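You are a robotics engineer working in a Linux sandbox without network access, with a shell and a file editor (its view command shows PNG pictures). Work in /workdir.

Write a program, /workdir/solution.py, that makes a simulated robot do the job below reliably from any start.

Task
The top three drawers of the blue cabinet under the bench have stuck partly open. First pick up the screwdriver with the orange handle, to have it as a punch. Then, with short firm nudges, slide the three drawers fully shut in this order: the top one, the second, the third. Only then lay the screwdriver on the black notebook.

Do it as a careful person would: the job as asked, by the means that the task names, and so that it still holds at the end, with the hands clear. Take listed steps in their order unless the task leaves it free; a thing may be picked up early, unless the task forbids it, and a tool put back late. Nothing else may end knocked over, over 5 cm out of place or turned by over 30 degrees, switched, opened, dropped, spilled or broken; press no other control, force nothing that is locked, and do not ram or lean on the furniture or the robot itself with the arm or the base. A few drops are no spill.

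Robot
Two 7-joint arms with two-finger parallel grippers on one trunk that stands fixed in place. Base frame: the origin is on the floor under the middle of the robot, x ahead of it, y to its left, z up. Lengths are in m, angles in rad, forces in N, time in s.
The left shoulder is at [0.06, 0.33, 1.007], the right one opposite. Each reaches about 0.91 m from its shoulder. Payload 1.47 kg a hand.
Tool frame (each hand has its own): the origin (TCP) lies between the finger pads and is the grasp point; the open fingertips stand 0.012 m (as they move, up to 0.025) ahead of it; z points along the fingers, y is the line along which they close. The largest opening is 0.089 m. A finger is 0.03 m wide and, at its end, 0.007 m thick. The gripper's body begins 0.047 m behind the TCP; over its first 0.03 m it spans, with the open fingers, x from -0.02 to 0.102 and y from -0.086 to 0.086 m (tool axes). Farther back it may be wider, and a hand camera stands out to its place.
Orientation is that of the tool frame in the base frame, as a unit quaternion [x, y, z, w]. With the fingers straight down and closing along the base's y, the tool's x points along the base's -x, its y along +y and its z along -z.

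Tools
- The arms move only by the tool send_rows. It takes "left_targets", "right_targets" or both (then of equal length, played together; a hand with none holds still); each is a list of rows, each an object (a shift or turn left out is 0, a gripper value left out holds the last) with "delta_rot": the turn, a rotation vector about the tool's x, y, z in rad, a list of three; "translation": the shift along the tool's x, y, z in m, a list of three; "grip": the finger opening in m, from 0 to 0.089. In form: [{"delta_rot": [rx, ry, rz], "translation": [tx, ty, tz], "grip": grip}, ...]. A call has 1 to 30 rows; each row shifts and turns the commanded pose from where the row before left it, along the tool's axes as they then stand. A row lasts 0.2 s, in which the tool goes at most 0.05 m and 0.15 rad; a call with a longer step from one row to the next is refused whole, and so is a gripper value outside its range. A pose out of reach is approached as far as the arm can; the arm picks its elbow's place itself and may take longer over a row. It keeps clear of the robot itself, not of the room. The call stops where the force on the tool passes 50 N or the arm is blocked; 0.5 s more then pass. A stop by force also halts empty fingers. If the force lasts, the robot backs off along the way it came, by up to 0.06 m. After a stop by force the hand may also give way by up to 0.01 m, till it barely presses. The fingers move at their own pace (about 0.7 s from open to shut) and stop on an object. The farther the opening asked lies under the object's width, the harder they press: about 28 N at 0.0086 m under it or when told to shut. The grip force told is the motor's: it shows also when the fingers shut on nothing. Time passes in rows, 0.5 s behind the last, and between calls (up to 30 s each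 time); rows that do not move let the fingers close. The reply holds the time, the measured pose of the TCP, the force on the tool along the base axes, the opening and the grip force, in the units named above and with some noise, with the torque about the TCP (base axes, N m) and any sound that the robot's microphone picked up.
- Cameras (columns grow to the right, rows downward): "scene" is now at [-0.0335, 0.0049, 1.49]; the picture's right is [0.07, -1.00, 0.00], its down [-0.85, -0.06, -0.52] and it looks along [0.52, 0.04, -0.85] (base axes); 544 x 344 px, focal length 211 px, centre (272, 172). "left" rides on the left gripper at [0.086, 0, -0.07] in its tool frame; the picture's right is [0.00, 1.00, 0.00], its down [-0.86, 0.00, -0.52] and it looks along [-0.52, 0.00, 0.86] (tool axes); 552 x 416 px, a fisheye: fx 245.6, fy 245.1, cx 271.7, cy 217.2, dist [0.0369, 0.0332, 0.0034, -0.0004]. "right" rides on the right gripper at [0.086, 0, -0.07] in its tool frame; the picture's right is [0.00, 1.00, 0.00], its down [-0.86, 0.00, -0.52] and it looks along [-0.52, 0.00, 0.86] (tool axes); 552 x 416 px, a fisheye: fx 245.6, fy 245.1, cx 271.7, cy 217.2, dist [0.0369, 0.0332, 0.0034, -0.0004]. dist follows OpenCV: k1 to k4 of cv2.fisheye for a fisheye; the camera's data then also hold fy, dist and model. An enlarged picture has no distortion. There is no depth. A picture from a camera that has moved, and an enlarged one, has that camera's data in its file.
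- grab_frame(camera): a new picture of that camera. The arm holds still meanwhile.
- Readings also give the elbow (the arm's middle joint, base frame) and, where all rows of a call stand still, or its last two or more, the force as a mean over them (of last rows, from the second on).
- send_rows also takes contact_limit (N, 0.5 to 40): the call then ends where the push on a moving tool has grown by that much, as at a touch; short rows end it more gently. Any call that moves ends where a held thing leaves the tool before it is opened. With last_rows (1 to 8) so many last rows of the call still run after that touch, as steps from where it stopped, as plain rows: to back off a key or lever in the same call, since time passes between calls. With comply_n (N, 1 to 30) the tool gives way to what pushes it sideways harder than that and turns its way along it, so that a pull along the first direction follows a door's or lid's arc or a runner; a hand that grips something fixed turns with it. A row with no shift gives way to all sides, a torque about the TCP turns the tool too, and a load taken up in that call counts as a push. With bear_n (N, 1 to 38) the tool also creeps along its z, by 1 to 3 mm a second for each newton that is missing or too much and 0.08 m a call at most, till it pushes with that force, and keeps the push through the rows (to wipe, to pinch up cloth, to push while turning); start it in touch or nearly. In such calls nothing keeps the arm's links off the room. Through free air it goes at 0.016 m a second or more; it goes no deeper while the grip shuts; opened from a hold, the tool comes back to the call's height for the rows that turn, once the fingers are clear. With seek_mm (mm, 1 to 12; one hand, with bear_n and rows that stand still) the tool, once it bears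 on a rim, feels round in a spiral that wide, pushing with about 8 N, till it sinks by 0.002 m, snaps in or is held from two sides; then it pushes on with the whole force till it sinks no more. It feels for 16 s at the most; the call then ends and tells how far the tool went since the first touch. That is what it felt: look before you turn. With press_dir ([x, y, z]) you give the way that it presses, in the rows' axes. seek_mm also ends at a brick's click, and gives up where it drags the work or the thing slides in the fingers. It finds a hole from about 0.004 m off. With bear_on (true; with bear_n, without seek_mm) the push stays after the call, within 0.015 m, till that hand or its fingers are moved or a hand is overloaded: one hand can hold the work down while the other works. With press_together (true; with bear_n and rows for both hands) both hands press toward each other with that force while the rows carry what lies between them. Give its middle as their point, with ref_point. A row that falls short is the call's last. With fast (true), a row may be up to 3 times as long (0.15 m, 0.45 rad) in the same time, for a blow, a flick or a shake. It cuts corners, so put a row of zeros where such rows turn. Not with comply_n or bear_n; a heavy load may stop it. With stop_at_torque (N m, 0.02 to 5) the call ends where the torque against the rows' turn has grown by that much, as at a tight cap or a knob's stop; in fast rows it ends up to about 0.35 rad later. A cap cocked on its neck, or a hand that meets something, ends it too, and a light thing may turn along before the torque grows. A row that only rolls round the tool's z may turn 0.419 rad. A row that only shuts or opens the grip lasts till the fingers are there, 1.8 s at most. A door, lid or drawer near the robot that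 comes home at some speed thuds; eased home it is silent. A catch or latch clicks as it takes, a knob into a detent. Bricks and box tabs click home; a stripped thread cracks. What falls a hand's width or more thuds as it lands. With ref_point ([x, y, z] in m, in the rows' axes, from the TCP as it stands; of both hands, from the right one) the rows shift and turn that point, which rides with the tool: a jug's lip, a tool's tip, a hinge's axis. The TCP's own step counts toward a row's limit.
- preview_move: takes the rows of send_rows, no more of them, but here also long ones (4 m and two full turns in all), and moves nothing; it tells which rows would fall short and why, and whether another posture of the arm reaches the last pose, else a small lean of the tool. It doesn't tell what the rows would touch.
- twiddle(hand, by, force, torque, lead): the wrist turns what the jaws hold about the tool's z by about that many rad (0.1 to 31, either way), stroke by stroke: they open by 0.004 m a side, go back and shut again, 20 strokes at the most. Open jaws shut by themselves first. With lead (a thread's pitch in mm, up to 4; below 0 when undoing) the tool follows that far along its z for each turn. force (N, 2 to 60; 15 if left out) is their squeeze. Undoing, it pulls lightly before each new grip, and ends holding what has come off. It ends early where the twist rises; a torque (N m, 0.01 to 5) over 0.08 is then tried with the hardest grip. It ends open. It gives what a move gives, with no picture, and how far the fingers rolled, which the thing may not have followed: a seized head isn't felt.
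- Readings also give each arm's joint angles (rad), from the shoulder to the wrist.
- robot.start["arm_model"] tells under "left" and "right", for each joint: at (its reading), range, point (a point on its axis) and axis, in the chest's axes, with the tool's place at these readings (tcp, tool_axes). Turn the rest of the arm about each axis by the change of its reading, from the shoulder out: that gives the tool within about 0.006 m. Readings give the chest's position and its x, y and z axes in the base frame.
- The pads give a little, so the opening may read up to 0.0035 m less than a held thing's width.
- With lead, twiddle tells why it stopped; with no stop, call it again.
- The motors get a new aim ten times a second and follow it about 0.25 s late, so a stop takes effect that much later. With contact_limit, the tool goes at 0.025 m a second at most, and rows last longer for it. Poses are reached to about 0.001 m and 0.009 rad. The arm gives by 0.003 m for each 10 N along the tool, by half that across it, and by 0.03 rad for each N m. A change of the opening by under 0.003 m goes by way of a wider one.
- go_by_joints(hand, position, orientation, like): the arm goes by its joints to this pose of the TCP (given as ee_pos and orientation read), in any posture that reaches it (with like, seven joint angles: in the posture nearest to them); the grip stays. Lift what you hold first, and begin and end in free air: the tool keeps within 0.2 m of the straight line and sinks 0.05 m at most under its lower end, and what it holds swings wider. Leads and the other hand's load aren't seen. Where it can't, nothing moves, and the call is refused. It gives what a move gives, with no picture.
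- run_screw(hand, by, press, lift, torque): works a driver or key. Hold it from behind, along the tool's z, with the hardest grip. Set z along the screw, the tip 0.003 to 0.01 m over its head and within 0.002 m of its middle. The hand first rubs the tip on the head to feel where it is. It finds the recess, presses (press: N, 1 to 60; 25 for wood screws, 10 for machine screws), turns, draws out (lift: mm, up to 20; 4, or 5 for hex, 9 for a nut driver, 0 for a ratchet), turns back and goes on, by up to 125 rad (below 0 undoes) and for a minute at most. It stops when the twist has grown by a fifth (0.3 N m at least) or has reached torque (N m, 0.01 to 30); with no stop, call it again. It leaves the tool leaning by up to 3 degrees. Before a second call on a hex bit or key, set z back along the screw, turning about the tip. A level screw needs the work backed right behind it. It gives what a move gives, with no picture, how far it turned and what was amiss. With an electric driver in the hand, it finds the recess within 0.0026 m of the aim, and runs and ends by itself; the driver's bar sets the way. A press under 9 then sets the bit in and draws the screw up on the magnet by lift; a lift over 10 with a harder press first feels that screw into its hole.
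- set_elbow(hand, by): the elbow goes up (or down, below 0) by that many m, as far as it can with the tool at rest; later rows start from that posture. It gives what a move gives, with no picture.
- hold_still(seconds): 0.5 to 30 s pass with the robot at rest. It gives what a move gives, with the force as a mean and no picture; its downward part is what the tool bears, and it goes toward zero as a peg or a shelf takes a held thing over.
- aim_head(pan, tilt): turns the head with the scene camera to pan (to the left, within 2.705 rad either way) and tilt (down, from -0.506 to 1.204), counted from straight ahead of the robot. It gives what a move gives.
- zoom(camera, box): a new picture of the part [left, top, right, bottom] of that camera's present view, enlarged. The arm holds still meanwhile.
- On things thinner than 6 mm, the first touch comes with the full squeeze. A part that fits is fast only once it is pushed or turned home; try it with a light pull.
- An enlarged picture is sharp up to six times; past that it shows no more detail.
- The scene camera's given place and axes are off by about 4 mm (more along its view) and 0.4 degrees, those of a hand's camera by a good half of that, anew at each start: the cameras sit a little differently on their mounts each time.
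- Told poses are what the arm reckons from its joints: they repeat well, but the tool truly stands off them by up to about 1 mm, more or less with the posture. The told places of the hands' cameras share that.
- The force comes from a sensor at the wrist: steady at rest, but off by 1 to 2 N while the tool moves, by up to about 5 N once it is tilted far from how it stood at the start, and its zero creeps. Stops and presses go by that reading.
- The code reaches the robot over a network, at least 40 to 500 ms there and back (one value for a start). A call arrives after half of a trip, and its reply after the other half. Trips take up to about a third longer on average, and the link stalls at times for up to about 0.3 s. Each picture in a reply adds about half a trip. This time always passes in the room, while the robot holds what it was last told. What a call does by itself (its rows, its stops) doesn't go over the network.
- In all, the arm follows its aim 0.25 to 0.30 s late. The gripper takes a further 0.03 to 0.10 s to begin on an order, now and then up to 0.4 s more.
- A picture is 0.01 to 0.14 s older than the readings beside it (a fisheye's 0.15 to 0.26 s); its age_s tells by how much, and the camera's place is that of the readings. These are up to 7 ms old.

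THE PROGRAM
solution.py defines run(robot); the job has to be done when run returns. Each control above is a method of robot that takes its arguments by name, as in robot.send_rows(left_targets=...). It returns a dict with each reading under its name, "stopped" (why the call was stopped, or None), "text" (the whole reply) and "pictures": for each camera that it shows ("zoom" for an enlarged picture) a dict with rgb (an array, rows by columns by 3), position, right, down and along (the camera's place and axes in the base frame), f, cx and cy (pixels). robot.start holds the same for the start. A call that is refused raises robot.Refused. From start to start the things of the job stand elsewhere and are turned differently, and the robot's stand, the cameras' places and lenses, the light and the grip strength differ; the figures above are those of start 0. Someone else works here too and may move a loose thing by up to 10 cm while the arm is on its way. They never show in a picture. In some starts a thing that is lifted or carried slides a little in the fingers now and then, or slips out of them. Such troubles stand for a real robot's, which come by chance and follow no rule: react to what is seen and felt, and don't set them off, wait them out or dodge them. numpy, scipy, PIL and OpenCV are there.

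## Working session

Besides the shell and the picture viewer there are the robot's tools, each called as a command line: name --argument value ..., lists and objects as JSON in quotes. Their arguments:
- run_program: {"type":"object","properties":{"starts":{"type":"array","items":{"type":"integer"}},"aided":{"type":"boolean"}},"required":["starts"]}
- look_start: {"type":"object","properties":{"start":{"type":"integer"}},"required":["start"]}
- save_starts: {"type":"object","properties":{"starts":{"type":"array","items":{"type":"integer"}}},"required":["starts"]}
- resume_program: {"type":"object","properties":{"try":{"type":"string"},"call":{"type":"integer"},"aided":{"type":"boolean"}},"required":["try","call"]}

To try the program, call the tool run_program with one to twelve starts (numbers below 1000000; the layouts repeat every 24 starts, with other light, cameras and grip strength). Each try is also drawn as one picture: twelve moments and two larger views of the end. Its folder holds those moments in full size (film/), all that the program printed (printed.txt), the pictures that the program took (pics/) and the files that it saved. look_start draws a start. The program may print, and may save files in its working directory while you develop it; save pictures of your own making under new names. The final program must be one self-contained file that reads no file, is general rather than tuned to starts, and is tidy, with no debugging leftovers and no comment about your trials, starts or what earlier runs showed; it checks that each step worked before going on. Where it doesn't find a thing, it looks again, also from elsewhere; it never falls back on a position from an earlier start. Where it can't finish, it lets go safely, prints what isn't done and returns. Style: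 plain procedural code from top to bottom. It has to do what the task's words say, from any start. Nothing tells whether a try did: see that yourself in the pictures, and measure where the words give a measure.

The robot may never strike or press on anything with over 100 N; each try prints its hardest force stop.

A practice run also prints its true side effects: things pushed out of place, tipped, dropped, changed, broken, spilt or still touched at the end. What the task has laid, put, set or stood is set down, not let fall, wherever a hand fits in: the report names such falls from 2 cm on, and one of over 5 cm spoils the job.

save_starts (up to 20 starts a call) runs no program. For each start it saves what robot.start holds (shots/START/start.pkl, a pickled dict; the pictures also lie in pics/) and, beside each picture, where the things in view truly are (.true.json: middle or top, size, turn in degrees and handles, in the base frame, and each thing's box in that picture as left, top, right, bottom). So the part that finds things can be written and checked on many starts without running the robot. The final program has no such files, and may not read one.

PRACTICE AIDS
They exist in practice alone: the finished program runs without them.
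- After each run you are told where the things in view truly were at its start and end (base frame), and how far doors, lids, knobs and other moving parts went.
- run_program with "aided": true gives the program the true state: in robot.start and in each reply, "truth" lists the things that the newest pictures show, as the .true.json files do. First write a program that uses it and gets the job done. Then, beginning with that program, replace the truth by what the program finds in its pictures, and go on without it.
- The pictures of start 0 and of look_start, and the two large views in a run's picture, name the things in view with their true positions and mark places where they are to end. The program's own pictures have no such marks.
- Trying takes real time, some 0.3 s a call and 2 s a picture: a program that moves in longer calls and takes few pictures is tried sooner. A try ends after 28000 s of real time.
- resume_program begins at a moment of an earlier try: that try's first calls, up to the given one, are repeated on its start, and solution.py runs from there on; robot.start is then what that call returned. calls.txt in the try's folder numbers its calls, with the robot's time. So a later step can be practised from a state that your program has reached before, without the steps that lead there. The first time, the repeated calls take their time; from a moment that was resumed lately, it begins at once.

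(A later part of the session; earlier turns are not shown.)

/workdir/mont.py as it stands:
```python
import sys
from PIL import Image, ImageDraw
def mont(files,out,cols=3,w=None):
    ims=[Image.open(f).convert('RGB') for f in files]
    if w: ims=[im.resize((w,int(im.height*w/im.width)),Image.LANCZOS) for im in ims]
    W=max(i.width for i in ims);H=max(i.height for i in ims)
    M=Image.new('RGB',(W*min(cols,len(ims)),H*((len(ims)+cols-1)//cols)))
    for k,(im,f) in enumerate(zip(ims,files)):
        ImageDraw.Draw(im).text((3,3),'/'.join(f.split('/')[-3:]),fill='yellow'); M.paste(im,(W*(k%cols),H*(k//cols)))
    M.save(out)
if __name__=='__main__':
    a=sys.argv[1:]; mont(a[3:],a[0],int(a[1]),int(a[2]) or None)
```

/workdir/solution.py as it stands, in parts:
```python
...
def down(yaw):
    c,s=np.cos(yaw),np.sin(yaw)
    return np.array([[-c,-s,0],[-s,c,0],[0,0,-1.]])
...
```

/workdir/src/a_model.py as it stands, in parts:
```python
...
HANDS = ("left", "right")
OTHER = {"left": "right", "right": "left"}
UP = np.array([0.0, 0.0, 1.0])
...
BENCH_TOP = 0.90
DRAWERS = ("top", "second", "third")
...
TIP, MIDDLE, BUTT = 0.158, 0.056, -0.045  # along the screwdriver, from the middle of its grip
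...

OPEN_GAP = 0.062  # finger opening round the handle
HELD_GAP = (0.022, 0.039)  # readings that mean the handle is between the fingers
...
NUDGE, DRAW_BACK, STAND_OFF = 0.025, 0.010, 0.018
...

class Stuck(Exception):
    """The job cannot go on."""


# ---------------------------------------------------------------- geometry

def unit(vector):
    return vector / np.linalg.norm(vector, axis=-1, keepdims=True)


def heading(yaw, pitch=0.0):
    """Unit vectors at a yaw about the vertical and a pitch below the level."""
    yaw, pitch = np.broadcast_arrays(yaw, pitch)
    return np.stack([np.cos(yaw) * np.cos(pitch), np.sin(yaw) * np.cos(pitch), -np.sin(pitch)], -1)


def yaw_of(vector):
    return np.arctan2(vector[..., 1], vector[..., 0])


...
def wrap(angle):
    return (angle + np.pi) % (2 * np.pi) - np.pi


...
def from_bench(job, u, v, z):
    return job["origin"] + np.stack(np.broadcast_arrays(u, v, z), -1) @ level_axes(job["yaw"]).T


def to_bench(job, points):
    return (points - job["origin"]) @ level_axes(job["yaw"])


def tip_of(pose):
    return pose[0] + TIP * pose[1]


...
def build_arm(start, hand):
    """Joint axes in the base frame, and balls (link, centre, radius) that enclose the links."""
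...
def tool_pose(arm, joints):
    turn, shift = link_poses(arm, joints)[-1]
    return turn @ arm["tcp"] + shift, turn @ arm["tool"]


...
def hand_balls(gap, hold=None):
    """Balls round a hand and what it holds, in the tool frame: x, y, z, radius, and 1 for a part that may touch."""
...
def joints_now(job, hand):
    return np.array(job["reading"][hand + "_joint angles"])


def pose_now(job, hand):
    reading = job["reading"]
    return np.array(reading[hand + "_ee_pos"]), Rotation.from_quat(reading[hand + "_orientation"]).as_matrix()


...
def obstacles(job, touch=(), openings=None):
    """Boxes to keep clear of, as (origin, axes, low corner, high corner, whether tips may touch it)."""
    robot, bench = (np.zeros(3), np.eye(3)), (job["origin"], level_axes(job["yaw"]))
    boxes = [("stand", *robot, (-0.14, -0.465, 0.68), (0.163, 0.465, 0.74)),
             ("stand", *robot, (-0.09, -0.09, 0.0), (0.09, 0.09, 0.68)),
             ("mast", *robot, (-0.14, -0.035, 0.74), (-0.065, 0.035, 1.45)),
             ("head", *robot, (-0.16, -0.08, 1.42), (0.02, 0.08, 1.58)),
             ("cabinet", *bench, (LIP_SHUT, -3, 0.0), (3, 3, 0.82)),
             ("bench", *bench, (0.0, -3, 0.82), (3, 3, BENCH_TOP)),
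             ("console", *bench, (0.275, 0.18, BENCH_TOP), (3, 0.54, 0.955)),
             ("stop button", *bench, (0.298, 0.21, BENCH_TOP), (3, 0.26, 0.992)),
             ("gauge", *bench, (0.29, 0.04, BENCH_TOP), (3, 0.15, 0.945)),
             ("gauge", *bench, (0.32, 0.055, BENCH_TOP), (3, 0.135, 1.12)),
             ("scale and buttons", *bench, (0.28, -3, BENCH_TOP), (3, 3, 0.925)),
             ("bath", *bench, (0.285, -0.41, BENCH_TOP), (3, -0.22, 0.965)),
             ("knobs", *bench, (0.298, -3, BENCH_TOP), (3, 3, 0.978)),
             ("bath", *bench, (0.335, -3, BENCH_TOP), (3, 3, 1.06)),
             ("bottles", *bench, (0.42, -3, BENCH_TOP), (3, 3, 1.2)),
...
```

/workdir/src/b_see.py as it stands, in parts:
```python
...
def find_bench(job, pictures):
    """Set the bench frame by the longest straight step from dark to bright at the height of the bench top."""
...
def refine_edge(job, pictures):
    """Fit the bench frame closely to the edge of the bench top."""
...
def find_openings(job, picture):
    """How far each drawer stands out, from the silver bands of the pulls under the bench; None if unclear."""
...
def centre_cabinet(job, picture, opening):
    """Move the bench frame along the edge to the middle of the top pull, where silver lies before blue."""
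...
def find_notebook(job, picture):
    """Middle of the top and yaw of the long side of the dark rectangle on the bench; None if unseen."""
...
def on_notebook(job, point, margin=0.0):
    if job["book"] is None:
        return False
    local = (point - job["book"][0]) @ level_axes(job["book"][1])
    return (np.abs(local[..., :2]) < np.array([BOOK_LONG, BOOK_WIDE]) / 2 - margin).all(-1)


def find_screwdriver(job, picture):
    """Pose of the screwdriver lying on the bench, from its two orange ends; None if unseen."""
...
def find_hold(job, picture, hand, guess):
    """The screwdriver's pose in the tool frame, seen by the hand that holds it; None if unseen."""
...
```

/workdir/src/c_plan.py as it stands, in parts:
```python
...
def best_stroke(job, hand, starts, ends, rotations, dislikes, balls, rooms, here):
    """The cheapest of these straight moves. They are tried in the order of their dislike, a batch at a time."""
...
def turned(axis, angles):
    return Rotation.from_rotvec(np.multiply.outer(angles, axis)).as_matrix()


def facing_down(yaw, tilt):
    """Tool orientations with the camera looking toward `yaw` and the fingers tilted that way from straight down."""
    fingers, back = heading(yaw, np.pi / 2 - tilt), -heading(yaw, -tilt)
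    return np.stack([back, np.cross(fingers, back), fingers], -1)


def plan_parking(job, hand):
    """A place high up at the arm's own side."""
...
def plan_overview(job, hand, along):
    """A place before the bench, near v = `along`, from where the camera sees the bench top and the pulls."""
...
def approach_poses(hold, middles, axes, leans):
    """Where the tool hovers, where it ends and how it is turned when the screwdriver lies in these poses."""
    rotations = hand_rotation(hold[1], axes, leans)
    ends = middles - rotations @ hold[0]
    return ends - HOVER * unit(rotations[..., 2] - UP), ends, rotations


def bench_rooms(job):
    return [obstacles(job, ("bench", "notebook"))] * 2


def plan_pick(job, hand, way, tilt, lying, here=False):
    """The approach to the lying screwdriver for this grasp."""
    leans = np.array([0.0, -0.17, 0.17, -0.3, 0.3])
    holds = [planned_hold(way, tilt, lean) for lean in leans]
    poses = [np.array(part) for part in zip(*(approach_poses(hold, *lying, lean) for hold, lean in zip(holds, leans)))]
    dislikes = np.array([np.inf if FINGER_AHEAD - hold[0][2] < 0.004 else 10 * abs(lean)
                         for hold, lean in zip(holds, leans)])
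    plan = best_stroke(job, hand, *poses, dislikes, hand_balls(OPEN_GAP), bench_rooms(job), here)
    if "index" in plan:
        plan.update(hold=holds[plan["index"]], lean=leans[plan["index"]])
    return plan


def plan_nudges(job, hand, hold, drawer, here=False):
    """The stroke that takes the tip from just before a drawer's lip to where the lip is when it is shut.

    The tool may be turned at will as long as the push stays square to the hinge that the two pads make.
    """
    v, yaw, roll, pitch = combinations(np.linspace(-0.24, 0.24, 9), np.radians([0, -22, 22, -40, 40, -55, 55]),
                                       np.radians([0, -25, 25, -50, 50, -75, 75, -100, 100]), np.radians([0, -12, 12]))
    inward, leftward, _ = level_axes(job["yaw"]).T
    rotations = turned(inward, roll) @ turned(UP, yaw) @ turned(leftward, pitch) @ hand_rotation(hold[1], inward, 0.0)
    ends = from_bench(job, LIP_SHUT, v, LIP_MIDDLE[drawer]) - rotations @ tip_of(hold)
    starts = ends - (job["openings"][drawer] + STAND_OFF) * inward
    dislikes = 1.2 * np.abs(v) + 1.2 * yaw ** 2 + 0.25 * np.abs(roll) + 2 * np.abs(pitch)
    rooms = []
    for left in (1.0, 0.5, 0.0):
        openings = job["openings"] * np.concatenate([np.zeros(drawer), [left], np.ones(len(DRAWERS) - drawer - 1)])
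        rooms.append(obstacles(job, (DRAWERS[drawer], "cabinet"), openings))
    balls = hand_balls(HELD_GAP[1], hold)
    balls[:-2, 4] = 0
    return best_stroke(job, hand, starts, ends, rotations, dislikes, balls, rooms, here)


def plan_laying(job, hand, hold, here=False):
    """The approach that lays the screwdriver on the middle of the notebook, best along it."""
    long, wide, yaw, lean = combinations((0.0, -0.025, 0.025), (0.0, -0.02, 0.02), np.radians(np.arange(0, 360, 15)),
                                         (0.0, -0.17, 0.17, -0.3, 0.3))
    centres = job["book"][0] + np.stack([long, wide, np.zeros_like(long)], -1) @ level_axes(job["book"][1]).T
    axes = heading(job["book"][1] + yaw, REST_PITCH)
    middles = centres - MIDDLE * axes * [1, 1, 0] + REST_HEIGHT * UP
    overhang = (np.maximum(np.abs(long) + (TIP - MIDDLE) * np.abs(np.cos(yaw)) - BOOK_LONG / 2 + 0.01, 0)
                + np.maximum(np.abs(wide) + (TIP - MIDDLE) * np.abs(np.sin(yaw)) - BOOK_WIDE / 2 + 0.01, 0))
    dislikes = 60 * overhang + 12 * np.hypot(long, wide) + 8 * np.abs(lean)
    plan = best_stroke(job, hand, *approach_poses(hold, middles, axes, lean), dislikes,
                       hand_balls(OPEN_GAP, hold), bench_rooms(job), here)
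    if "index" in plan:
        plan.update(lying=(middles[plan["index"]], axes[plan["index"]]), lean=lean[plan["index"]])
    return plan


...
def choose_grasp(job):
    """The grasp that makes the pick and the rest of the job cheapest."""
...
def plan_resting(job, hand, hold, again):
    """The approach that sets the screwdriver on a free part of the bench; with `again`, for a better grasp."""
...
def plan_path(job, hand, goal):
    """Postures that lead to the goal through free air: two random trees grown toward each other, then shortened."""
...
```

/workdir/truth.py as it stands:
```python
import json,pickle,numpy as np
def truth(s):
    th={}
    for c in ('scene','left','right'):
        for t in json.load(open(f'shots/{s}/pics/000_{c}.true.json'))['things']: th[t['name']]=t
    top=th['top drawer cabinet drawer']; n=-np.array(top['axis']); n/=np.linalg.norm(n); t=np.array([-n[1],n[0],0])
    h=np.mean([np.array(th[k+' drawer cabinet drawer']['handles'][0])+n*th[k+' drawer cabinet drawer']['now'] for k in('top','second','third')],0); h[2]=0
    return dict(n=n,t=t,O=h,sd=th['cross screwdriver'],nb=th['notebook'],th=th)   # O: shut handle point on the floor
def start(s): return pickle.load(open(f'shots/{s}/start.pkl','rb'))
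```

View /workdir/m.png

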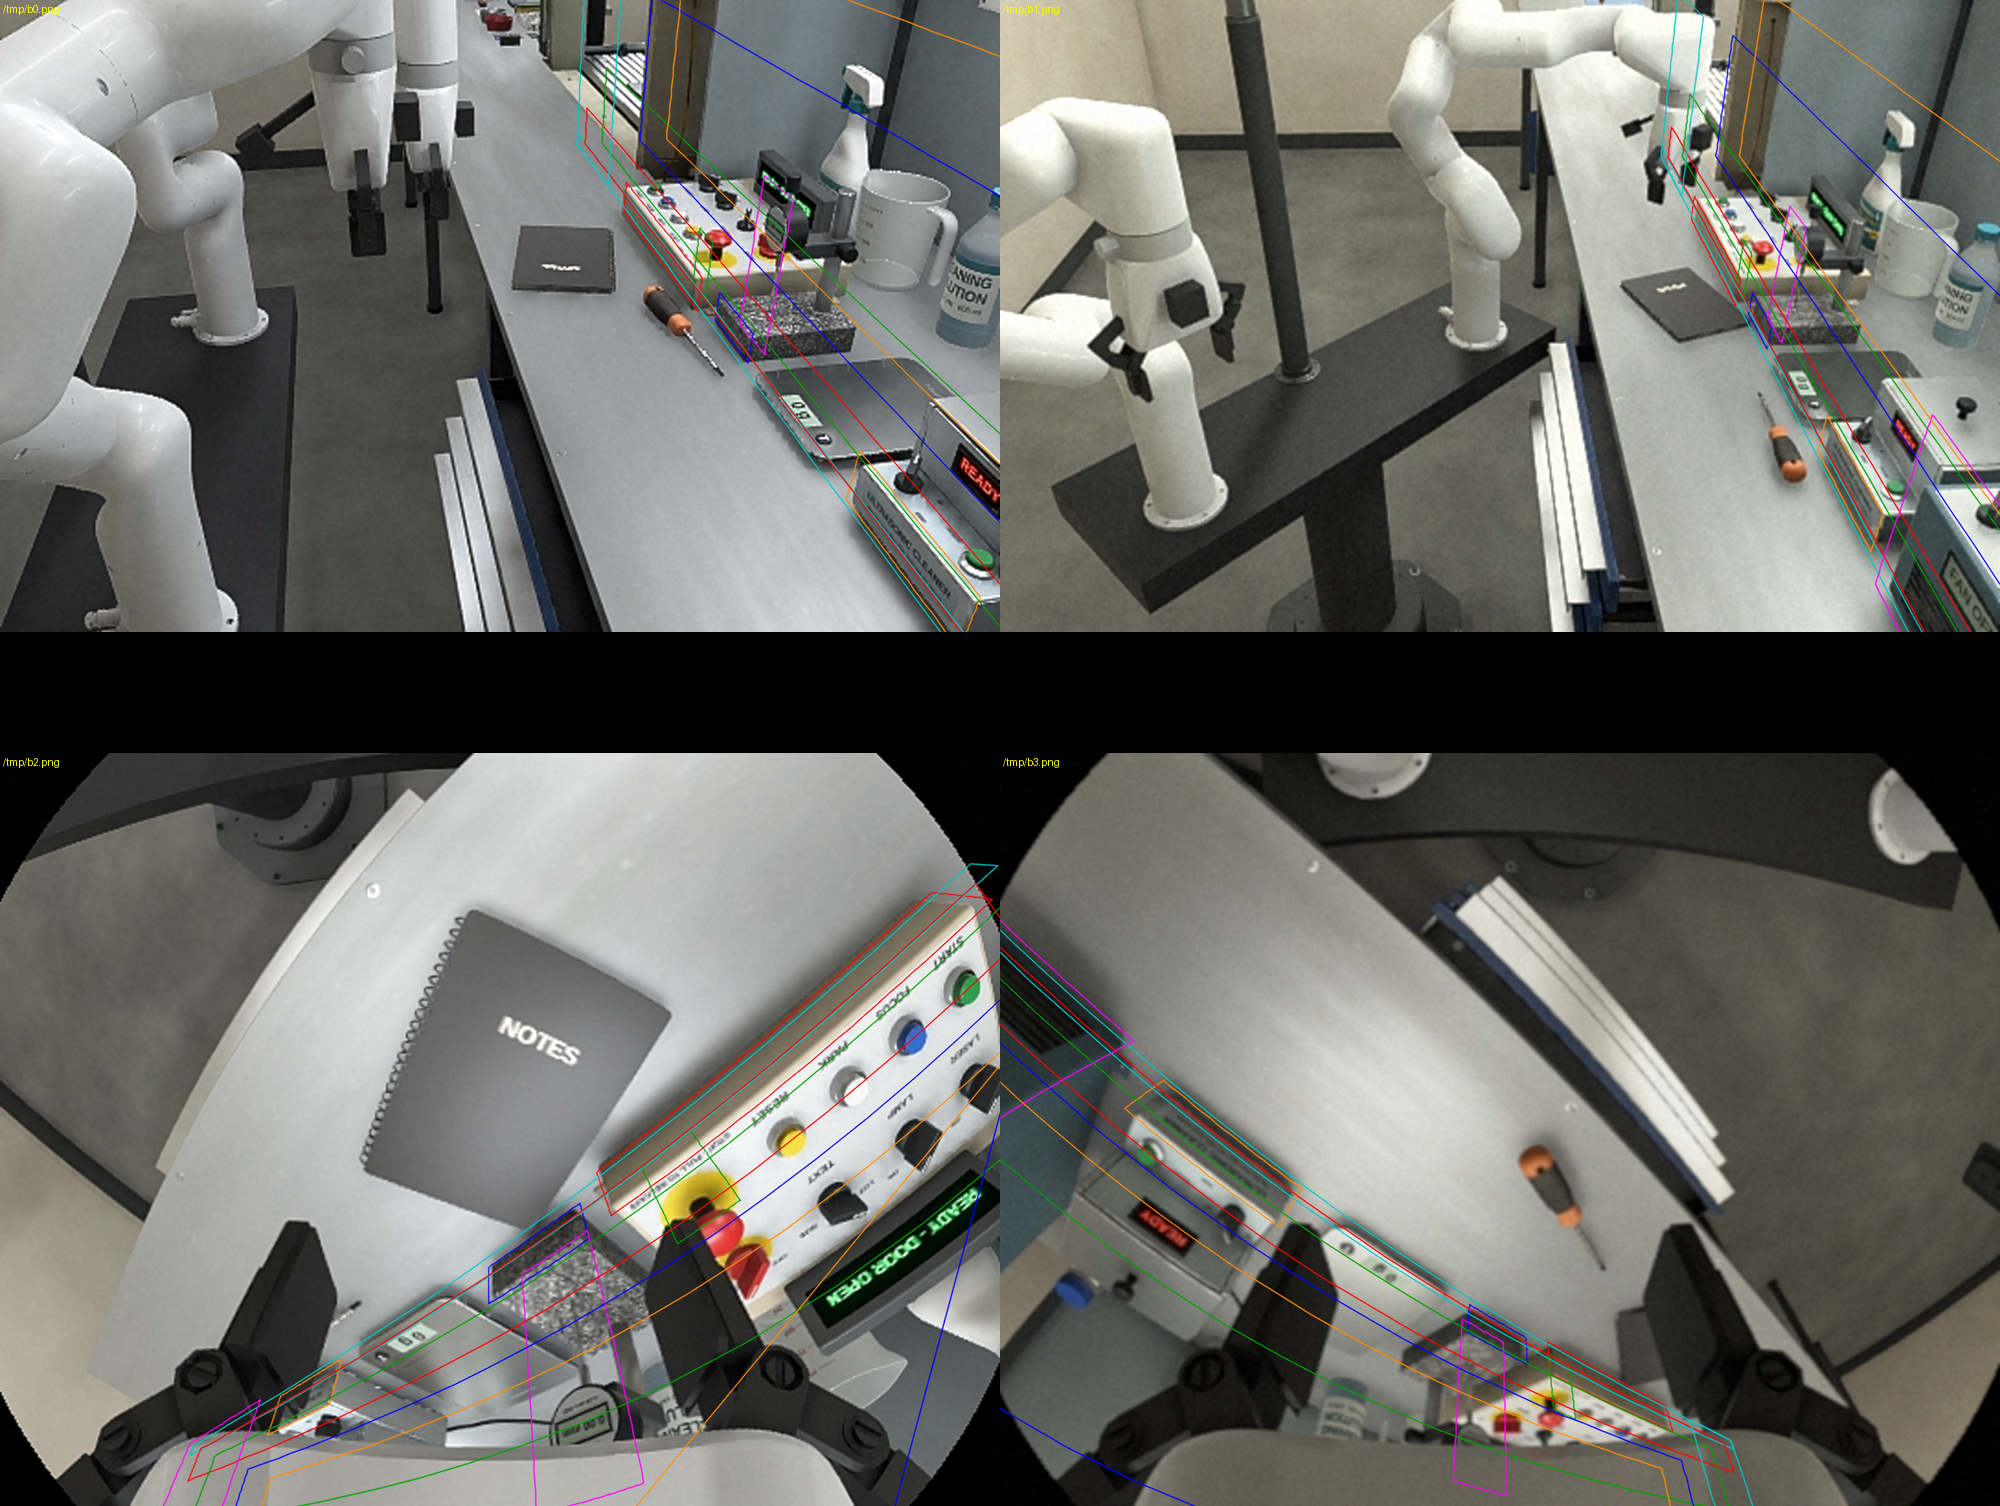

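```bash
cd /workdir; python3 - <<'E'
s=open('/workdir/src/a_model.py').read()
s=s.replace("OPEN_GAP = 0.062  # finger opening round the handle","WIDE_GAP, NARROW_GAP = 0.060, 0.045  # finger openings round the handle")
s=s.replace('(0.275, 0.18, BENCH_TOP)','(0.279, 0.18, BENCH_TOP)')
s=s.replace('''class Stuck(Exception):
    """The job cannot go on."""
''','''class Stuck(Exception):
    """The job cannot go on."""


class Setback(Exception):
    """A step did not work out; the job goes on from a fresh look."""
''')
open('/workdir/src/a_model.py','w').write(s)
s=open('/workdir/src/c_plan.py').read()
old=s[s.index('    plan = best_stroke(job, hand, *poses, dislikes, hand_balls(OPEN_GAP)'):s.index('def plan_nudges')]
new='''    plans = [dict(best_stroke(job, hand, *poses, dislikes + dislike, hand_balls(gap), bench_rooms(job), here), gap=gap)
             for gap, dislike in ((WIDE_GAP, 0.0), (NARROW_GAP, 1.0))]
    plan = min(plans, key=lambda plan: plan["cost"])
    if "index" in plan:
        plan.update(hold=holds[plan["index"]], lean=leans[plan["index"]])
    return plan


'''
s=s.replace(old,new)
s=s.replace('hand_balls(OPEN_GAP, hold)','hand_balls(NARROW_GAP, hold)').replace('hand_balls(OPEN_GAP)','hand_balls(WIDE_GAP)')
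open('/workdir/src/c_plan.py','w').write(s)
E
python3 t_plan.py 2 22 23
cat > src/d_move.py <<'E'
# ---------------------------------------------------------------- moving

def command(job, control, **arguments):
    """Call a control of the robot, keep its readings, and notice when the screwdriver has left the fingers."""
    job["reading"] = reply = control(**arguments)
    if job["holder"] and not HELD_GAP[0] < reply[job["holder"] + "_finger_gap"] < HELD_GAP[1]:
        job["holder"] = None
        raise Setback("the screwdriver slipped out of the fingers")
    return reply


def send(job, hand, rows, **options):
    return command(job, job["robot"].send_rows, **{hand + "_targets": rows}, **options)


def set_grip(job, hand, gap):
    return send(job, hand, [{"grip": gap}])


def slide(job, hand, position, rotation=None, step=0.02, **options):
    """Move the tool along a straight line; gives the robot's reply."""
    place, now = pose_now(job, hand)
    turn = Rotation.from_matrix(now.T @ (now if rotation is None else rotation)).as_rotvec()
    count = min(30, 1 + int(max(np.linalg.norm(position - place) / step, np.linalg.norm(turn) / 0.08)))
    rows = [{"translation": ((position - place) @ now @ turned(turn, row / count) / count).tolist(),
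             "delta_rot": (turn / count).tolist()} for row in range(count)]
    return send(job, hand, rows, **options)


def travel(job, hand, plan):
    """Take an arm through free air to the first posture of a plan."""
    if not np.isfinite(plan["cost"]):
        raise Setback(f"the {hand} arm has no free posture for its next move")
    for _ in range(5):
        if np.abs(joints_now(job, hand) - plan["joints"]).max() < 0.05:
            return
        for joints in plan_path(job, hand, plan["joints"]) or []:
            position, rotation = tool_pose(job["arms"][hand], joints)
            try:
                reply = command(job, job["robot"].go_by_joints, hand=hand, position=position.tolist(),
                                orientation=Rotation.from_matrix(rotation).as_quat().tolist(), like=joints.tolist())
            except job["robot"].Refused:
                break
            if reply["stopped"]:
                raise Setback(f"the {hand} arm was stopped on its way")
            if np.abs(joints_now(job, hand) - joints).max() > 0.15:
                break
        else:
            if np.linalg.norm(pose_now(job, hand)[0] - plan["start"]) < 0.01:
                return
    raise Setback(f"the {hand} arm found no way to its next place")


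def park(job, hand):
    if abs(pose_now(job, hand)[0][1]) < 0.56 or pose_now(job, hand)[0][2] < 1.1:
        travel(job, hand, plan_parking(job, hand))


def look(job, hand):
    return job["robot"].grab_frame(camera=hand)["pictures"][hand]


E
cat > src/e_steps.py <<'E'
# ---------------------------------------------------------------- the steps of the job

def find_workplace(job):
    """Find the bench's edge and the cabinet; if they are not in view, swing the hands' cameras about."""
    pictures = [job["robot"].start["pictures"][hand] for hand in HANDS]
    for tilt, swing in ((0.3, 0.0), (0.0, 0.6), (0.0, -0.6), (-0.3, 0.0), None):
        if find_bench(job, pictures):
            return
        if tilt is None:
            break
        for hand in HANDS:
            slide(job, hand, pose_now(job, hand)[0], facing_down(swing, tilt))
        pictures = [look(job, hand) for hand in HANDS]
    raise Stuck("the bench and the cabinet were not found")


def overview(job, hand, along):
    """Look over the bench from before it, and note where the drawers and the things are. Tells what was seen."""
    park(job, OTHER[hand])
    travel(job, hand, plan_overview(job, hand, along))
    picture = look(job, hand)
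    refine_edge(job, [picture])
    seen = {"openings": find_openings(job, picture), "book": find_notebook(job, picture)}
    if seen["openings"] is not None and not job["centred"]:
        job["centred"] = centre_cabinet(job, picture, seen["openings"][0])
    job.update({name: value for name, value in seen.items() if value is not None})
    if not job["holder"]:
        seen["lying"] = find_screwdriver(job, picture)
        if seen["lying"] is not None:
            job["lying"] = seen["lying"]
    return {name for name, value in seen.items() if value is not None}


def survey(job, *wanted):
    """Look from one place after another until all that is wanted has been seen."""
    missing = set(wanted)
    for along in (0.05, 0.3, -0.2, 0.15, -0.08, 0.42, -0.35):
        side = from_bench(job, -0.25, along, 0.0)[1]
        hand = job["holder"] or job["last hand"] or HANDS[int(side < 0)]
        if not job["holder"] and abs(side) > 0.15:
            hand = HANDS[int(side < 0)]
        job["last hand"] = hand
        missing -= overview(job, hand, along)
        if not missing:
            return
    names = {"openings": "the drawers' pulls", "book": "the notebook", "lying": "the screwdriver"}
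    raise Stuck(" and ".join(names[name] for name in sorted(missing)) + " could not be found")


def see_hold(job):
    """Measure how the screwdriver sits in the fingers now."""
    hand = job["holder"]
    for _ in range(2):
        hold = find_hold(job, look(job, hand), hand, job["hold"])
        if hold is not None:
            job["hold"] = hold
            return
        command(job, job["robot"].hold_still, seconds=0.5)
    raise Setback("the handle is not to be made out in the fingers")


def same_pose(first, second, distance, angle):
    return np.linalg.norm(first[0] - second[0]) < distance and first[1] @ second[1] > np.cos(angle)


def pick_up(job):
    """Take the screwdriver by its grip."""
    if job["lying"] is None:
        survey(job, "lying")
    grasp = choose_grasp(job)
    lying, job["lying"] = job["lying"], None
    if grasp is None:
        raise Setback("no grasp reaches the screwdriver")
    hand = job["last hand"] = grasp[0]
    park(job, OTHER[hand])
    plan = plan_pick(job, *grasp, lying, here=True)
    set_grip(job, hand, plan["gap"])
    travel(job, hand, plan)

    seen = find_screwdriver(job, look(job, hand))
    if seen is None or not same_pose(seen, lying, 0.02, 0.2):
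        job["lying"] = seen
        raise Setback("the screwdriver is not where it was")
    above, grip, rotation = approach_poses(plan["hold"], *seen, plan["lean"])
    slide(job, hand, above + 0.4 * (grip - above), rotation)
    slide(job, hand, grip, rotation, contact_limit=6)
    there = find_screwdriver(job, look(job, hand))
    if (np.linalg.norm(pose_now(job, hand)[0] - grip) > 0.005 or there is None
            or not same_pose(there, seen, 0.01, 0.15)):
        slide(job, hand, above)
        raise Setback("the fingers did not come down round the handle")

    if not HELD_GAP[0] < set_grip(job, hand, 0.0)[hand + "_finger_gap"] < HELD_GAP[1]:
        set_grip(job, hand, plan["gap"])
        slide(job, hand, above)
        raise Setback("the fingers did not close on the handle")
    job["holder"], job["hold"] = hand, plan["hold"]
    slide(job, hand, above)
    see_hold(job)


def shut_drawer(job):
    """Nudge the next drawer home with the tip. Gives False if this hold cannot do it."""
    hand, drawer, inward = job["holder"], job["shut"], heading(job["yaw"])
    plan = plan_nudges(job, hand, job["hold"], drawer, here=True)
    if not np.isfinite(plan["cost"]):
        return False
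    home = plan["end"] + plan["rotation"] @ tip_of(job["hold"])
    travel(job, hand, plan)

    def tool_place(short):
        """Where the tool must be for the tip to stand this far short of the shut drawer's lip."""
        return home - short * inward - plan["rotation"] @ tip_of(job["hold"])

    short = job["openings"][drawer] + STAND_OFF
    while True:
        see_hold(job)
        if np.linalg.norm(tool_place(0.0) - plan["end"]) > 0.012:
            raise Setback("the screwdriver has shifted in the fingers")
        left = job["openings"][drawer]
        slide(job, hand, tool_place(left + DRAW_BACK), plan["rotation"])
        if left < LAST_NUDGE + 0.005:
            break
        left = max(left - NUDGE, LAST_NUDGE)
        if slide(job, hand, tool_place(left), plan["rotation"], step=0.045)["stopped"]:
            slide(job, hand, plan["start"], plan["rotation"])
            survey(job, "openings")
            raise Setback(f"a nudge on the {DRAWERS[drawer]} drawer met something hard")
        job["openings"][drawer] = left
        slide(job, hand, tool_place(left + DRAW_BACK), plan["rotation"])

    stopped = slide(job, hand, tool_place(-0.012), plan["rotation"], contact_limit=12)["stopped"]
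    short = (tool_place(0.0) - pose_now(job, hand)[0]) @ inward
    if not stopped or abs(short) > 0.007:
        slide(job, hand, plan["start"], plan["rotation"])
        survey(job, "openings")
        raise Setback(f"the {DRAWERS[drawer]} drawer was not felt to come home")
    job["openings"][drawer], job["shut"] = 0.0, drawer + 1
    slide(job, hand, tool_place(0.04), plan["rotation"])
    return True


def set_down(job, plan):
    """From above its place, lower the screwdriver until it rests, let go and rise."""
    hand = job["holder"]
    above, rest, rotation = approach_poses(job["hold"], *plan["lying"], plan["lean"])
    slide(job, hand, rest + 0.3 * (above - rest), rotation)
    stopped = slide(job, hand, rest - 0.006 * UP, rotation, step=0.004, contact_limit=4)["stopped"]
    if not stopped or pose_now(job, hand)[0][2] > rest[2] + 0.012:
        slide(job, hand, above)
        raise Setback("the screwdriver did not come to rest where it should")
    job["holder"] = None
    set_grip(job, hand, NARROW_GAP)
    slide(job, hand, above)
    job["lying"] = find_screwdriver(job, look(job, hand))


def rest_on_bench(job, again=True):
    """Set the screwdriver on a free part of the bench; with `again`, where a better grasp can take it."""
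    plan = plan_resting(job, job["holder"], job["hold"], again)
    travel(job, job["holder"], plan)
    see_hold(job)
    set_down(job, plan)


def lay_on_notebook(job):
    """Lay the screwdriver on the notebook. Gives False if this hold cannot do it."""
    hand = job["holder"]
    plan = plan_laying(job, hand, job["hold"], here=True)
    if not np.isfinite(plan["cost"]):
        return False
    travel(job, hand, plan)
    planned, hold = job["book"], job["hold"]
    seen = find_notebook(job, look(job, hand))
    if seen is None:
        survey(job, "book")
        raise Setback("the notebook is not where it was")
    job["book"] = seen
    see_hold(job)
    if (np.linalg.norm(seen[0] - planned[0]) > 0.025 or abs(np.sin(seen[1] - planned[1])) > 0.2
            or not same_pose(hold, job["hold"], 0.012, 0.12)):
        raise Setback("the notebook or the screwdriver has shifted")
    plan["lying"] = (plan["lying"][0] + seen[0] - planned[0], plan["lying"][1])
    set_down(job, plan)
    return True


def check_drawers(job):
    """Look at the drawers, and count those that are shut from the top down."""
    survey(job, "openings")
    job["shut"] = int(np.cumprod(job["openings"] < 0.008).sum())
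    job["checked"] = job["shut"] == len(DRAWERS)
    job["openings"][:job["shut"]] = 0.0


def next_step(job):
    """Do whatever comes next; gives True when the job is seen to be done."""
    if job["holder"] is None:
        if job["checked"] and job["laid"]:
            job["laid"] = False
            survey(job, "book", "lying")
            ends = job["lying"][0] + np.outer([BUTT / 2, 2 * MIDDLE], job["lying"][1])
            if on_notebook(job, ends).all():
                return True
        pick_up(job)
    elif job["shut"] < len(DRAWERS):
        if not shut_drawer(job):
            rest_on_bench(job)
    elif not job["checked"]:
        check_drawers(job)
    elif lay_on_notebook(job):
        job["laid"] = True
    else:
        rest_on_bench(job)
    return False


def run(robot):
    job = {"robot": robot, "reading": robot.start, "arms": {hand: build_arm(robot.start, hand) for hand in HANDS},
           "random": np.random.default_rng(0), "last hand": None, "centred": False,
           "openings": np.full(len(DRAWERS), 0.14), "shut": 0, "checked": False,
           "book": None, "lying": None, "holder": None, "hold": None, "laid": False}
    try:
        find_workplace(job)
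        survey(job, "openings", "book", "lying")
        setbacks = 0
        for _ in range(40):
            try:
                if next_step(job):
                    for hand in HANDS:
                        park(job, hand)
                    print("Done: the three drawers are shut and the screwdriver lies on the notebook.")
                    return
            except Setback as setback:
                print(f"Trying again: {setback}.")
                setbacks += 1
                if setbacks > 8:
                    break
        raise Stuck("too many steps went wrong")
    except (Stuck, Setback) as reason:
        print(f"Not done, as {reason}.")
E
sed -i 's/^NUDGE, DRAW_BACK, STAND_OFF = .*/NUDGE, LAST_NUDGE, DRAW_BACK, STAND_OFF = 0.025, 0.022, 0.010, 0.018/' src/a_model.py
cat > src/z_dev.py <<'E'


# ================================================================ development only
import pickle, time
np.set_printoptions(precision=3, suppress=True, linewidth=200)
DEV = {"n": 0}
def dev_truth(reply):
    return {t["name"]: t for t in reply.get("truth", [])}
def look(job, hand):
    reply = job["robot"].grab_frame(camera=hand)
    DEV["n"] += 1; DEV["truth"] = dev_truth(reply)
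    import sys
    who = sys._getframe(1).f_code.co_name
    keep = {k: v for k, v in job.items() if k not in ("robot", "random")}
    keep["reading"] = {k: v for k, v in job["reading"].items() if k not in ("pictures",)}
    pic = dict(reply["pictures"][hand]); pic["rgb"] = cv2.imencode(".png", pic["rgb"])[1]
    pickle.dump({"job": keep, "hand": hand, "picture": pic, "truth": DEV["truth"], "who": who}, open(f"look_{DEV['n']:03d}_{who}.pkl", "wb"))
    return reply["pictures"][hand]
def dev_wrap(name, after):
    inner = globals()[name]
    def outer(*a, **k):
        t = time.process_time(); r = inner(*a, **k)
        try: text = after(r, *a, **k)
        except Exception as e: text = f"dev error {e!r}"
        if text is not None: print(f"[{a[0]['reading']['clock']:6.1f} #{DEV['n']}] {name} {text} ({time.process_time() - t:.1f}s)")
        return r
    globals()[name] = outer
def dev_sd():
    t = DEV.get("truth", {}).get("cross screwdriver")
    if t is None: return None
    g, c = np.array(t["handles"][0]), np.array(t["centre"])
    return g, c, t
def dev_hold(r, job, picture, hand, guess):
    if r is None: return "None"
    p, R = pose_now(job, hand); text = f"mid {r[0]*1000} pitch {np.degrees(np.arcsin(r[1][2])):.1f}"
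    if dev_sd():
        g, c, t = dev_sd(); a = unit(c - g)
        text += f" true mid {(g - p) @ R*1000} tip err {((p + R @ tip_of(r)) - (g + TIP * a)) @ R * 1000}"
    return text
def dev_lying(r, job, picture):
    if r is None: return "None"
    text = f"{to_bench(job, r[0])} {np.degrees(yaw_of(r[1])):.0f}"
    if dev_sd():
        g, c, t = dev_sd(); text += f" err {(r[0] - g) * 1000} {np.degrees(wrap(yaw_of(r[1]) - np.radians(t['yaw']))):.1f}"
    return text
def dev_book(r, job, picture):
    if r is None: return "None"
    text = f"{to_bench(job, r[0])} {np.degrees(r[1]):.0f}"
    t = DEV.get("truth", {}).get("notebook")
    if t: text += f" err {(r[0] - t['centre'])[:2] * 1000} {(np.degrees(r[1]) - t['yaw']) % 180 - 90:.1f}"
    return text
def dev_plan(r, job, hand, *a, **k):
    return f"{hand} cost {r['cost']:.2f} {r.get('start')} q {r.get('joints')}" if k.get("here", True) and (k.get("here") or len(a) < 2 or a[-1] is True or a[-1] is False) else None
def dev_command(r, job, control, **a):
    if "like" in a:
        e = joints_now(job, a["hand"]) - a["like"]
        return f"joints {a['hand']} off {np.abs(e).max():.3f} {r['stopped'] or ''}"
    h = "left" if "left_targets" in a else "right"
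    if r["stopped"] or "heard" in r["text"] or "contact_limit" in a:
        return f"{h} {to_bench(job, pose_now(job, h)[0])} F {r[h + '_contact_force']} gap {r[h + '_finger_gap']} {(r['stopped'] or '')[:60]} {r['text'][r['text'].find('heard'):][:30] if 'heard' in r['text'] else ''}"
dev_wrap("find_hold", dev_hold); dev_wrap("find_screwdriver", dev_lying); dev_wrap("find_notebook", dev_book)
dev_wrap("find_openings", lambda r, job, p: f"{r} eye {to_bench(job, p['position'])} origin {job['origin']} yaw {np.degrees(job['yaw']):.2f}")
dev_wrap("centre_cabinet", lambda r, job, *a: f"{r} origin {job['origin']}")
dev_wrap("choose_grasp", lambda r, job: f"{r}")
dev_wrap("plan_path", lambda r, job, hand, goal: f"{hand} {None if r is None else len(r)}")
dev_wrap("travel", lambda r, job, hand, plan: f"{hand} cost {plan['cost']:.2f} at {to_bench(job, plan['start'])} q {plan['joints']}")
dev_wrap("command", dev_command)
E
cat > build.sh <<'E'
#!/bin/sh
cd /workdir
cat src/a_model.py src/b_see.py src/c_plan.py src/d_move.py src/e_steps.py > solution.py
[ "$1" = dev ] && cat src/z_dev.py >> solution.py
python3 -c "import ast;ast.parse(open('solution.py').read())"; wc -l solution.py
E
chmod +x build.sh; sed -i 's/(-0.3, 0.0), None):/(-0.3, 0.0), (None, None)):/' src/e_steps.py; ./build.sh dev
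```

```text
2 left 1 15 pick 4.1 lean 0.17 nudge [0.06 1.58 2.24] lay 0.0 4.6s [ 0.07  0.81  0.77  0.97 -0.47  1.23 -0.79]
22 left -1 -15 pick 3.3 lean -0.17 nudge [0.   1.13 1.18] lay 0.0 1.1s [ 0.57  0.71 -0.73  1.12  0.56  1.16 -0.94]
23 right 1 15 pick 2.1 lean -0.17 nudge [0.07 1.31 1.72] lay 0.0 3.2s [ 0.07  0.55  0.07  1.19  0.24  1.25 -1.69]
1169 solution.py
```

run_program --starts '[11]' --aided true

```text
start 11: the program ran to its end; ended at 61 s after 30 calls; force stops 0; side effects: none; picture: runs/010_start11/film.png
truly, at the start (base frame, m): cross screwdriver middle [0.62, -0.1, 0.915], turned 29.0 degrees; top drawer cabinet drawer middle [0.593, -0.2, 0.706], slid to 0.08 (shut 0.0, open 0.375); second drawer cabinet drawer middle [0.573, -0.2, 0.634], slid to 0.1 (shut 0.0, open 0.375); third drawer cabinet drawer middle [0.553, -0.2, 0.562], slid to 0.12 (shut 0.0, open 0.375); notebook middle [0.621, 0.25, 0.906], turned -82.0 degrees
truly, at the end (base frame, m): cross screwdriver middle [0.62, -0.1, 0.915], turned 29.0 degrees; top drawer cabinet drawer middle [0.593, -0.2, 0.706], slid to 0.08 (shut 0.0, open 0.375); second drawer cabinet drawer middle [0.573, -0.2, 0.634], slid to 0.1 (shut 0.0, open 0.375); third drawer cabinet drawer middle [0.553, -0.2, 0.562], slid to 0.12 (shut 0.0, open 0.375); notebook middle [0.621, 0.25, 0.906], turned -82.0 degrees
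truly, parts that move: top drawer cabinet drawer slides from 0 (shut) to 375 (open) mm: 80 at the start, 80 to 80 on the way, 80 at the end; second drawer cabinet drawer slides from 0 (shut) to 375 (open) mm: 100 at the start, 100 to 100 on the way, 100 at the end; third drawer cabinet drawer slides from 0 (shut) to 375 (open) mm: 120 at the start, 120 to 120 on the way, 120 at the end; gauge plunger slides from 0 (shut) to 25 (open) mm: -0 at the start, -0 to -0 on the way, -0 at the end
] command joints right off 0.027  (0.0s)
[  35.1 #3] travel right cost 0.41 at [-0.144  0.15   1.217] q [ 0.048 -0.535  0.608  1.808  0.074  1.472 -2.503] (0.3s)
[  35.1 #4] find_openings None eye [-0.249  0.149  1.249] origin [ 0.479 -0.198  0.   ] yaw -0.21 (0.0s)
[  35.1 #4] find_notebook [0.136 0.447 0.913] 7 err [-4.157 -1.467] -0.6 (0.8s)
[  35.1 #4] find_screwdriver [0.092 0.071 0.915] 27 err [-0.095  0.029  0.   ] -2.2 (0.2s)
[  35.1 #4] plan_path right 1 (0.0s)
[  38.2 #4] command joints right off 0.011  (0.0s)
[  38.2 #4] travel right cost 0.12 at [-0.144 -0.08   1.217] q [ 0.978 -0.911 -0.266  2.075 -0.477  1.66  -2.47 ] (0.0s)
[  38.2 #5] find_openings None eye [-0.25 -0.08  1.25] origin [ 0.48  -0.198  0.   ] yaw -0.19 (0.0s)
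[  38.2 #5] find_notebook [0.135 0.446 0.913] 7 err [-3.847 -2.236] -0.8 (0.8s)
[  38.2 #5] find_screwdriver [0.092 0.071 0.915] 28 err [ 1.241 -0.39   0.   ] -0.6 (0.2s)
[  38.2 #5] plan_path right 2 (0.0s)
[  42.4 #5] command joints right off 0.014  (0.0s)
[  45.4 #5] command joints right off 0.009  (0.0s)
[  45.4 #5] travel right cost 0.36 at [-0.229 -0.463  1.22 ] q [-0.166 -0.277 -0.679  1.508 -0.179  1.847  1.466] (0.0s)
[  45.4 #5] plan_path left 2 (0.0s)
[  48.3 #5] command joints left off 0.031  (0.0s)
[  51.2 #5] command joints left off 0.010  (0.0s)
[  51.2 #5] travel left cost 0.33 at [-0.144  0.42   1.217] q [ 1.197 -0.836 -0.289  2.033 -0.527  1.673 -2.29 ] (0.0s)
[  51.2 #6] find_openings None eye [-0.246  0.423  1.251] origin [ 0.479 -0.198  0.   ] yaw 0.24 (0.0s)
[  51.2 #6] find_notebook [0.135 0.447 0.913] 7 err [-8.573 -0.678] -0.9 (0.9s)
[  51.2 #6] find_screwdriver [0.09  0.075 0.915] 26 err [-1.635  4.063  0.   ] -3.0 (0.2s)
[  51.2 #6] plan_path left 2 (0.0s)
[  55.4 #6] command joints left off 0.042  (0.0s)
[  58.3 #6] command joints left off 0.014  (0.0s)
[  58.3 #6] travel left cost 0.34 at [-0.226  0.859  1.22 ] q [-0.166 -0.277 -0.679  1.508 -0.18   1.847  1.466] (0.0s)
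[  58.3 #6] plan_path right 1 (0.0s)
[  60.9 #6] command joints right off 0.004  (0.0s)
[  60.9 #6] travel right cost 0.11 at [-0.144 -0.35   1.217] q [-0.755 -0.55  -0.066  1.924  0.241  1.503  2.337] (0.0s)
[  60.9 #7] find_openings None eye [-0.248 -0.352  1.249] origin [ 0.481 -0.198  0.   ] yaw -0.13 (0.0s)
[  60.9 #7] find_notebook [0.137 0.45  0.913] 5 err [-2.357  1.34 ] -3.1 (0.9s)
[  60.9 #7] find_screwdriver [0.092 0.073 0.915] 30 err [2.058 2.017 0.   ] 0.9 (0.2s)
Not done, as the drawers' pulls could not be found.
```

```bash
cd /workdir; ls runs/010_start11; head -30 runs/010_start11/printed.txt; python3 mont.py m.png 2 1000 $(ls runs/010_start11/pics/*.png | sed -n '4,7p')
```

```text
calls.txt
film
film.png
look_001_overview.pkl
look_002_overview.pkl
look_003_overview.pkl
look_004_overview.pkl
look_005_overview.pkl
look_006_overview.pkl
look_007_overview.pkl
pics
printed.txt
solution.py
[   0.0 #0] plan_path left 2 (0.0s)
[   3.5 #0] command joints left off 0.082  (0.0s)
[   6.5 #0] command joints left off 0.004  (0.0s)
[   6.5 #0] travel left cost 0.34 at [-0.228  0.858  1.22 ] q [-0.166 -0.277 -0.679  1.508 -0.18   1.847  1.466] (0.0s)
[   6.5 #0] plan_path right 1 (0.0s)
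[   7.9 #0] command joints right off 0.051  (0.0s)
[   7.9 #0] travel right cost 0.04 at [-0.144  0.05   1.217] q [ 1.468 -0.708 -0.349  1.949 -0.578  1.685 -2.085] (0.0s)
[   7.9 #1] find_openings None eye [-0.248  0.048  1.25 ] origin [ 0.479 -0.198  0.   ] yaw -0.16 (0.0s)
[   7.9 #1] find_notebook [0.136 0.445 0.913] 7 err [-5.396 -3.213] -0.8 (0.8s)
[   7.9 #1] find_screwdriver [0.091 0.07  0.915] 27 err [-0.734 -1.102  0.   ] -1.6 (0.2s)
[   7.9 #1] plan_path right 1 (0.0s)
[  11.6 #1] command joints right off 0.020  (0.0s)
[  11.6 #1] travel right cost 0.09 at [-0.144  0.3    1.217] q [ 1.162  0.068  0.009  1.32  -0.35   1.599 -2.005] (0.0s)
[  11.6 #2] find_openings None eye [-0.249  0.298  1.25 ] origin [ 0.479 -0.198  0.   ] yaw -0.10 (0.0s)
[  11.6 #2] find_notebook [0.136 0.445 0.913] 8 err [-5.403 -2.986] -0.4 (0.8s)
[  11.6 #2] find_screwdriver [0.091 0.07  0.915] 26 err [-1.559 -1.002  0.   ] -2.6 (0.2s)
[  11.6 #2] plan_path right 5 (0.2s)
[  15.7 #2] command joints right off 0.023  (0.0s)
[  17.7 #2] command joints right off 0.008  (0.0s)
[  19.7 #2] command joints right off 0.012  (0.0s)
[  21.6 #2] command joints right off 0.013  (0.0s)
[  22.9 #2] command joints right off 0.028  (0.0s)
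[  22.9 #2] travel right cost 0.41 at [-0.144 -0.2    1.217] q [-1.039 -0.896  0.267  2.067  0.49   1.666  2.419] (0.2s)
[  22.9 #3] find_openings None eye [-0.25  -0.2    1.249] origin [ 0.48  -0.198  0.   ] yaw -0.04 (0.0s)
[  22.9 #3] find_notebook [0.135 0.446 0.913] 7 err [-6.183 -1.943] -0.6 (0.8s)
[  22.9 #3] find_screwdriver [0.092 0.071 0.915] 29 err [0.432 0.303 0.   ] -0.1 (0.2s)
[  22.9 #3] plan_path right 6 (0.2s)
[  25.3 #3] command joints right off 0.025  (0.0s)
[  26.8 #3] command joints right off 0.007  (0.0s)
[  28.9 #3] command joints right off 0.029  (0.0s)
```

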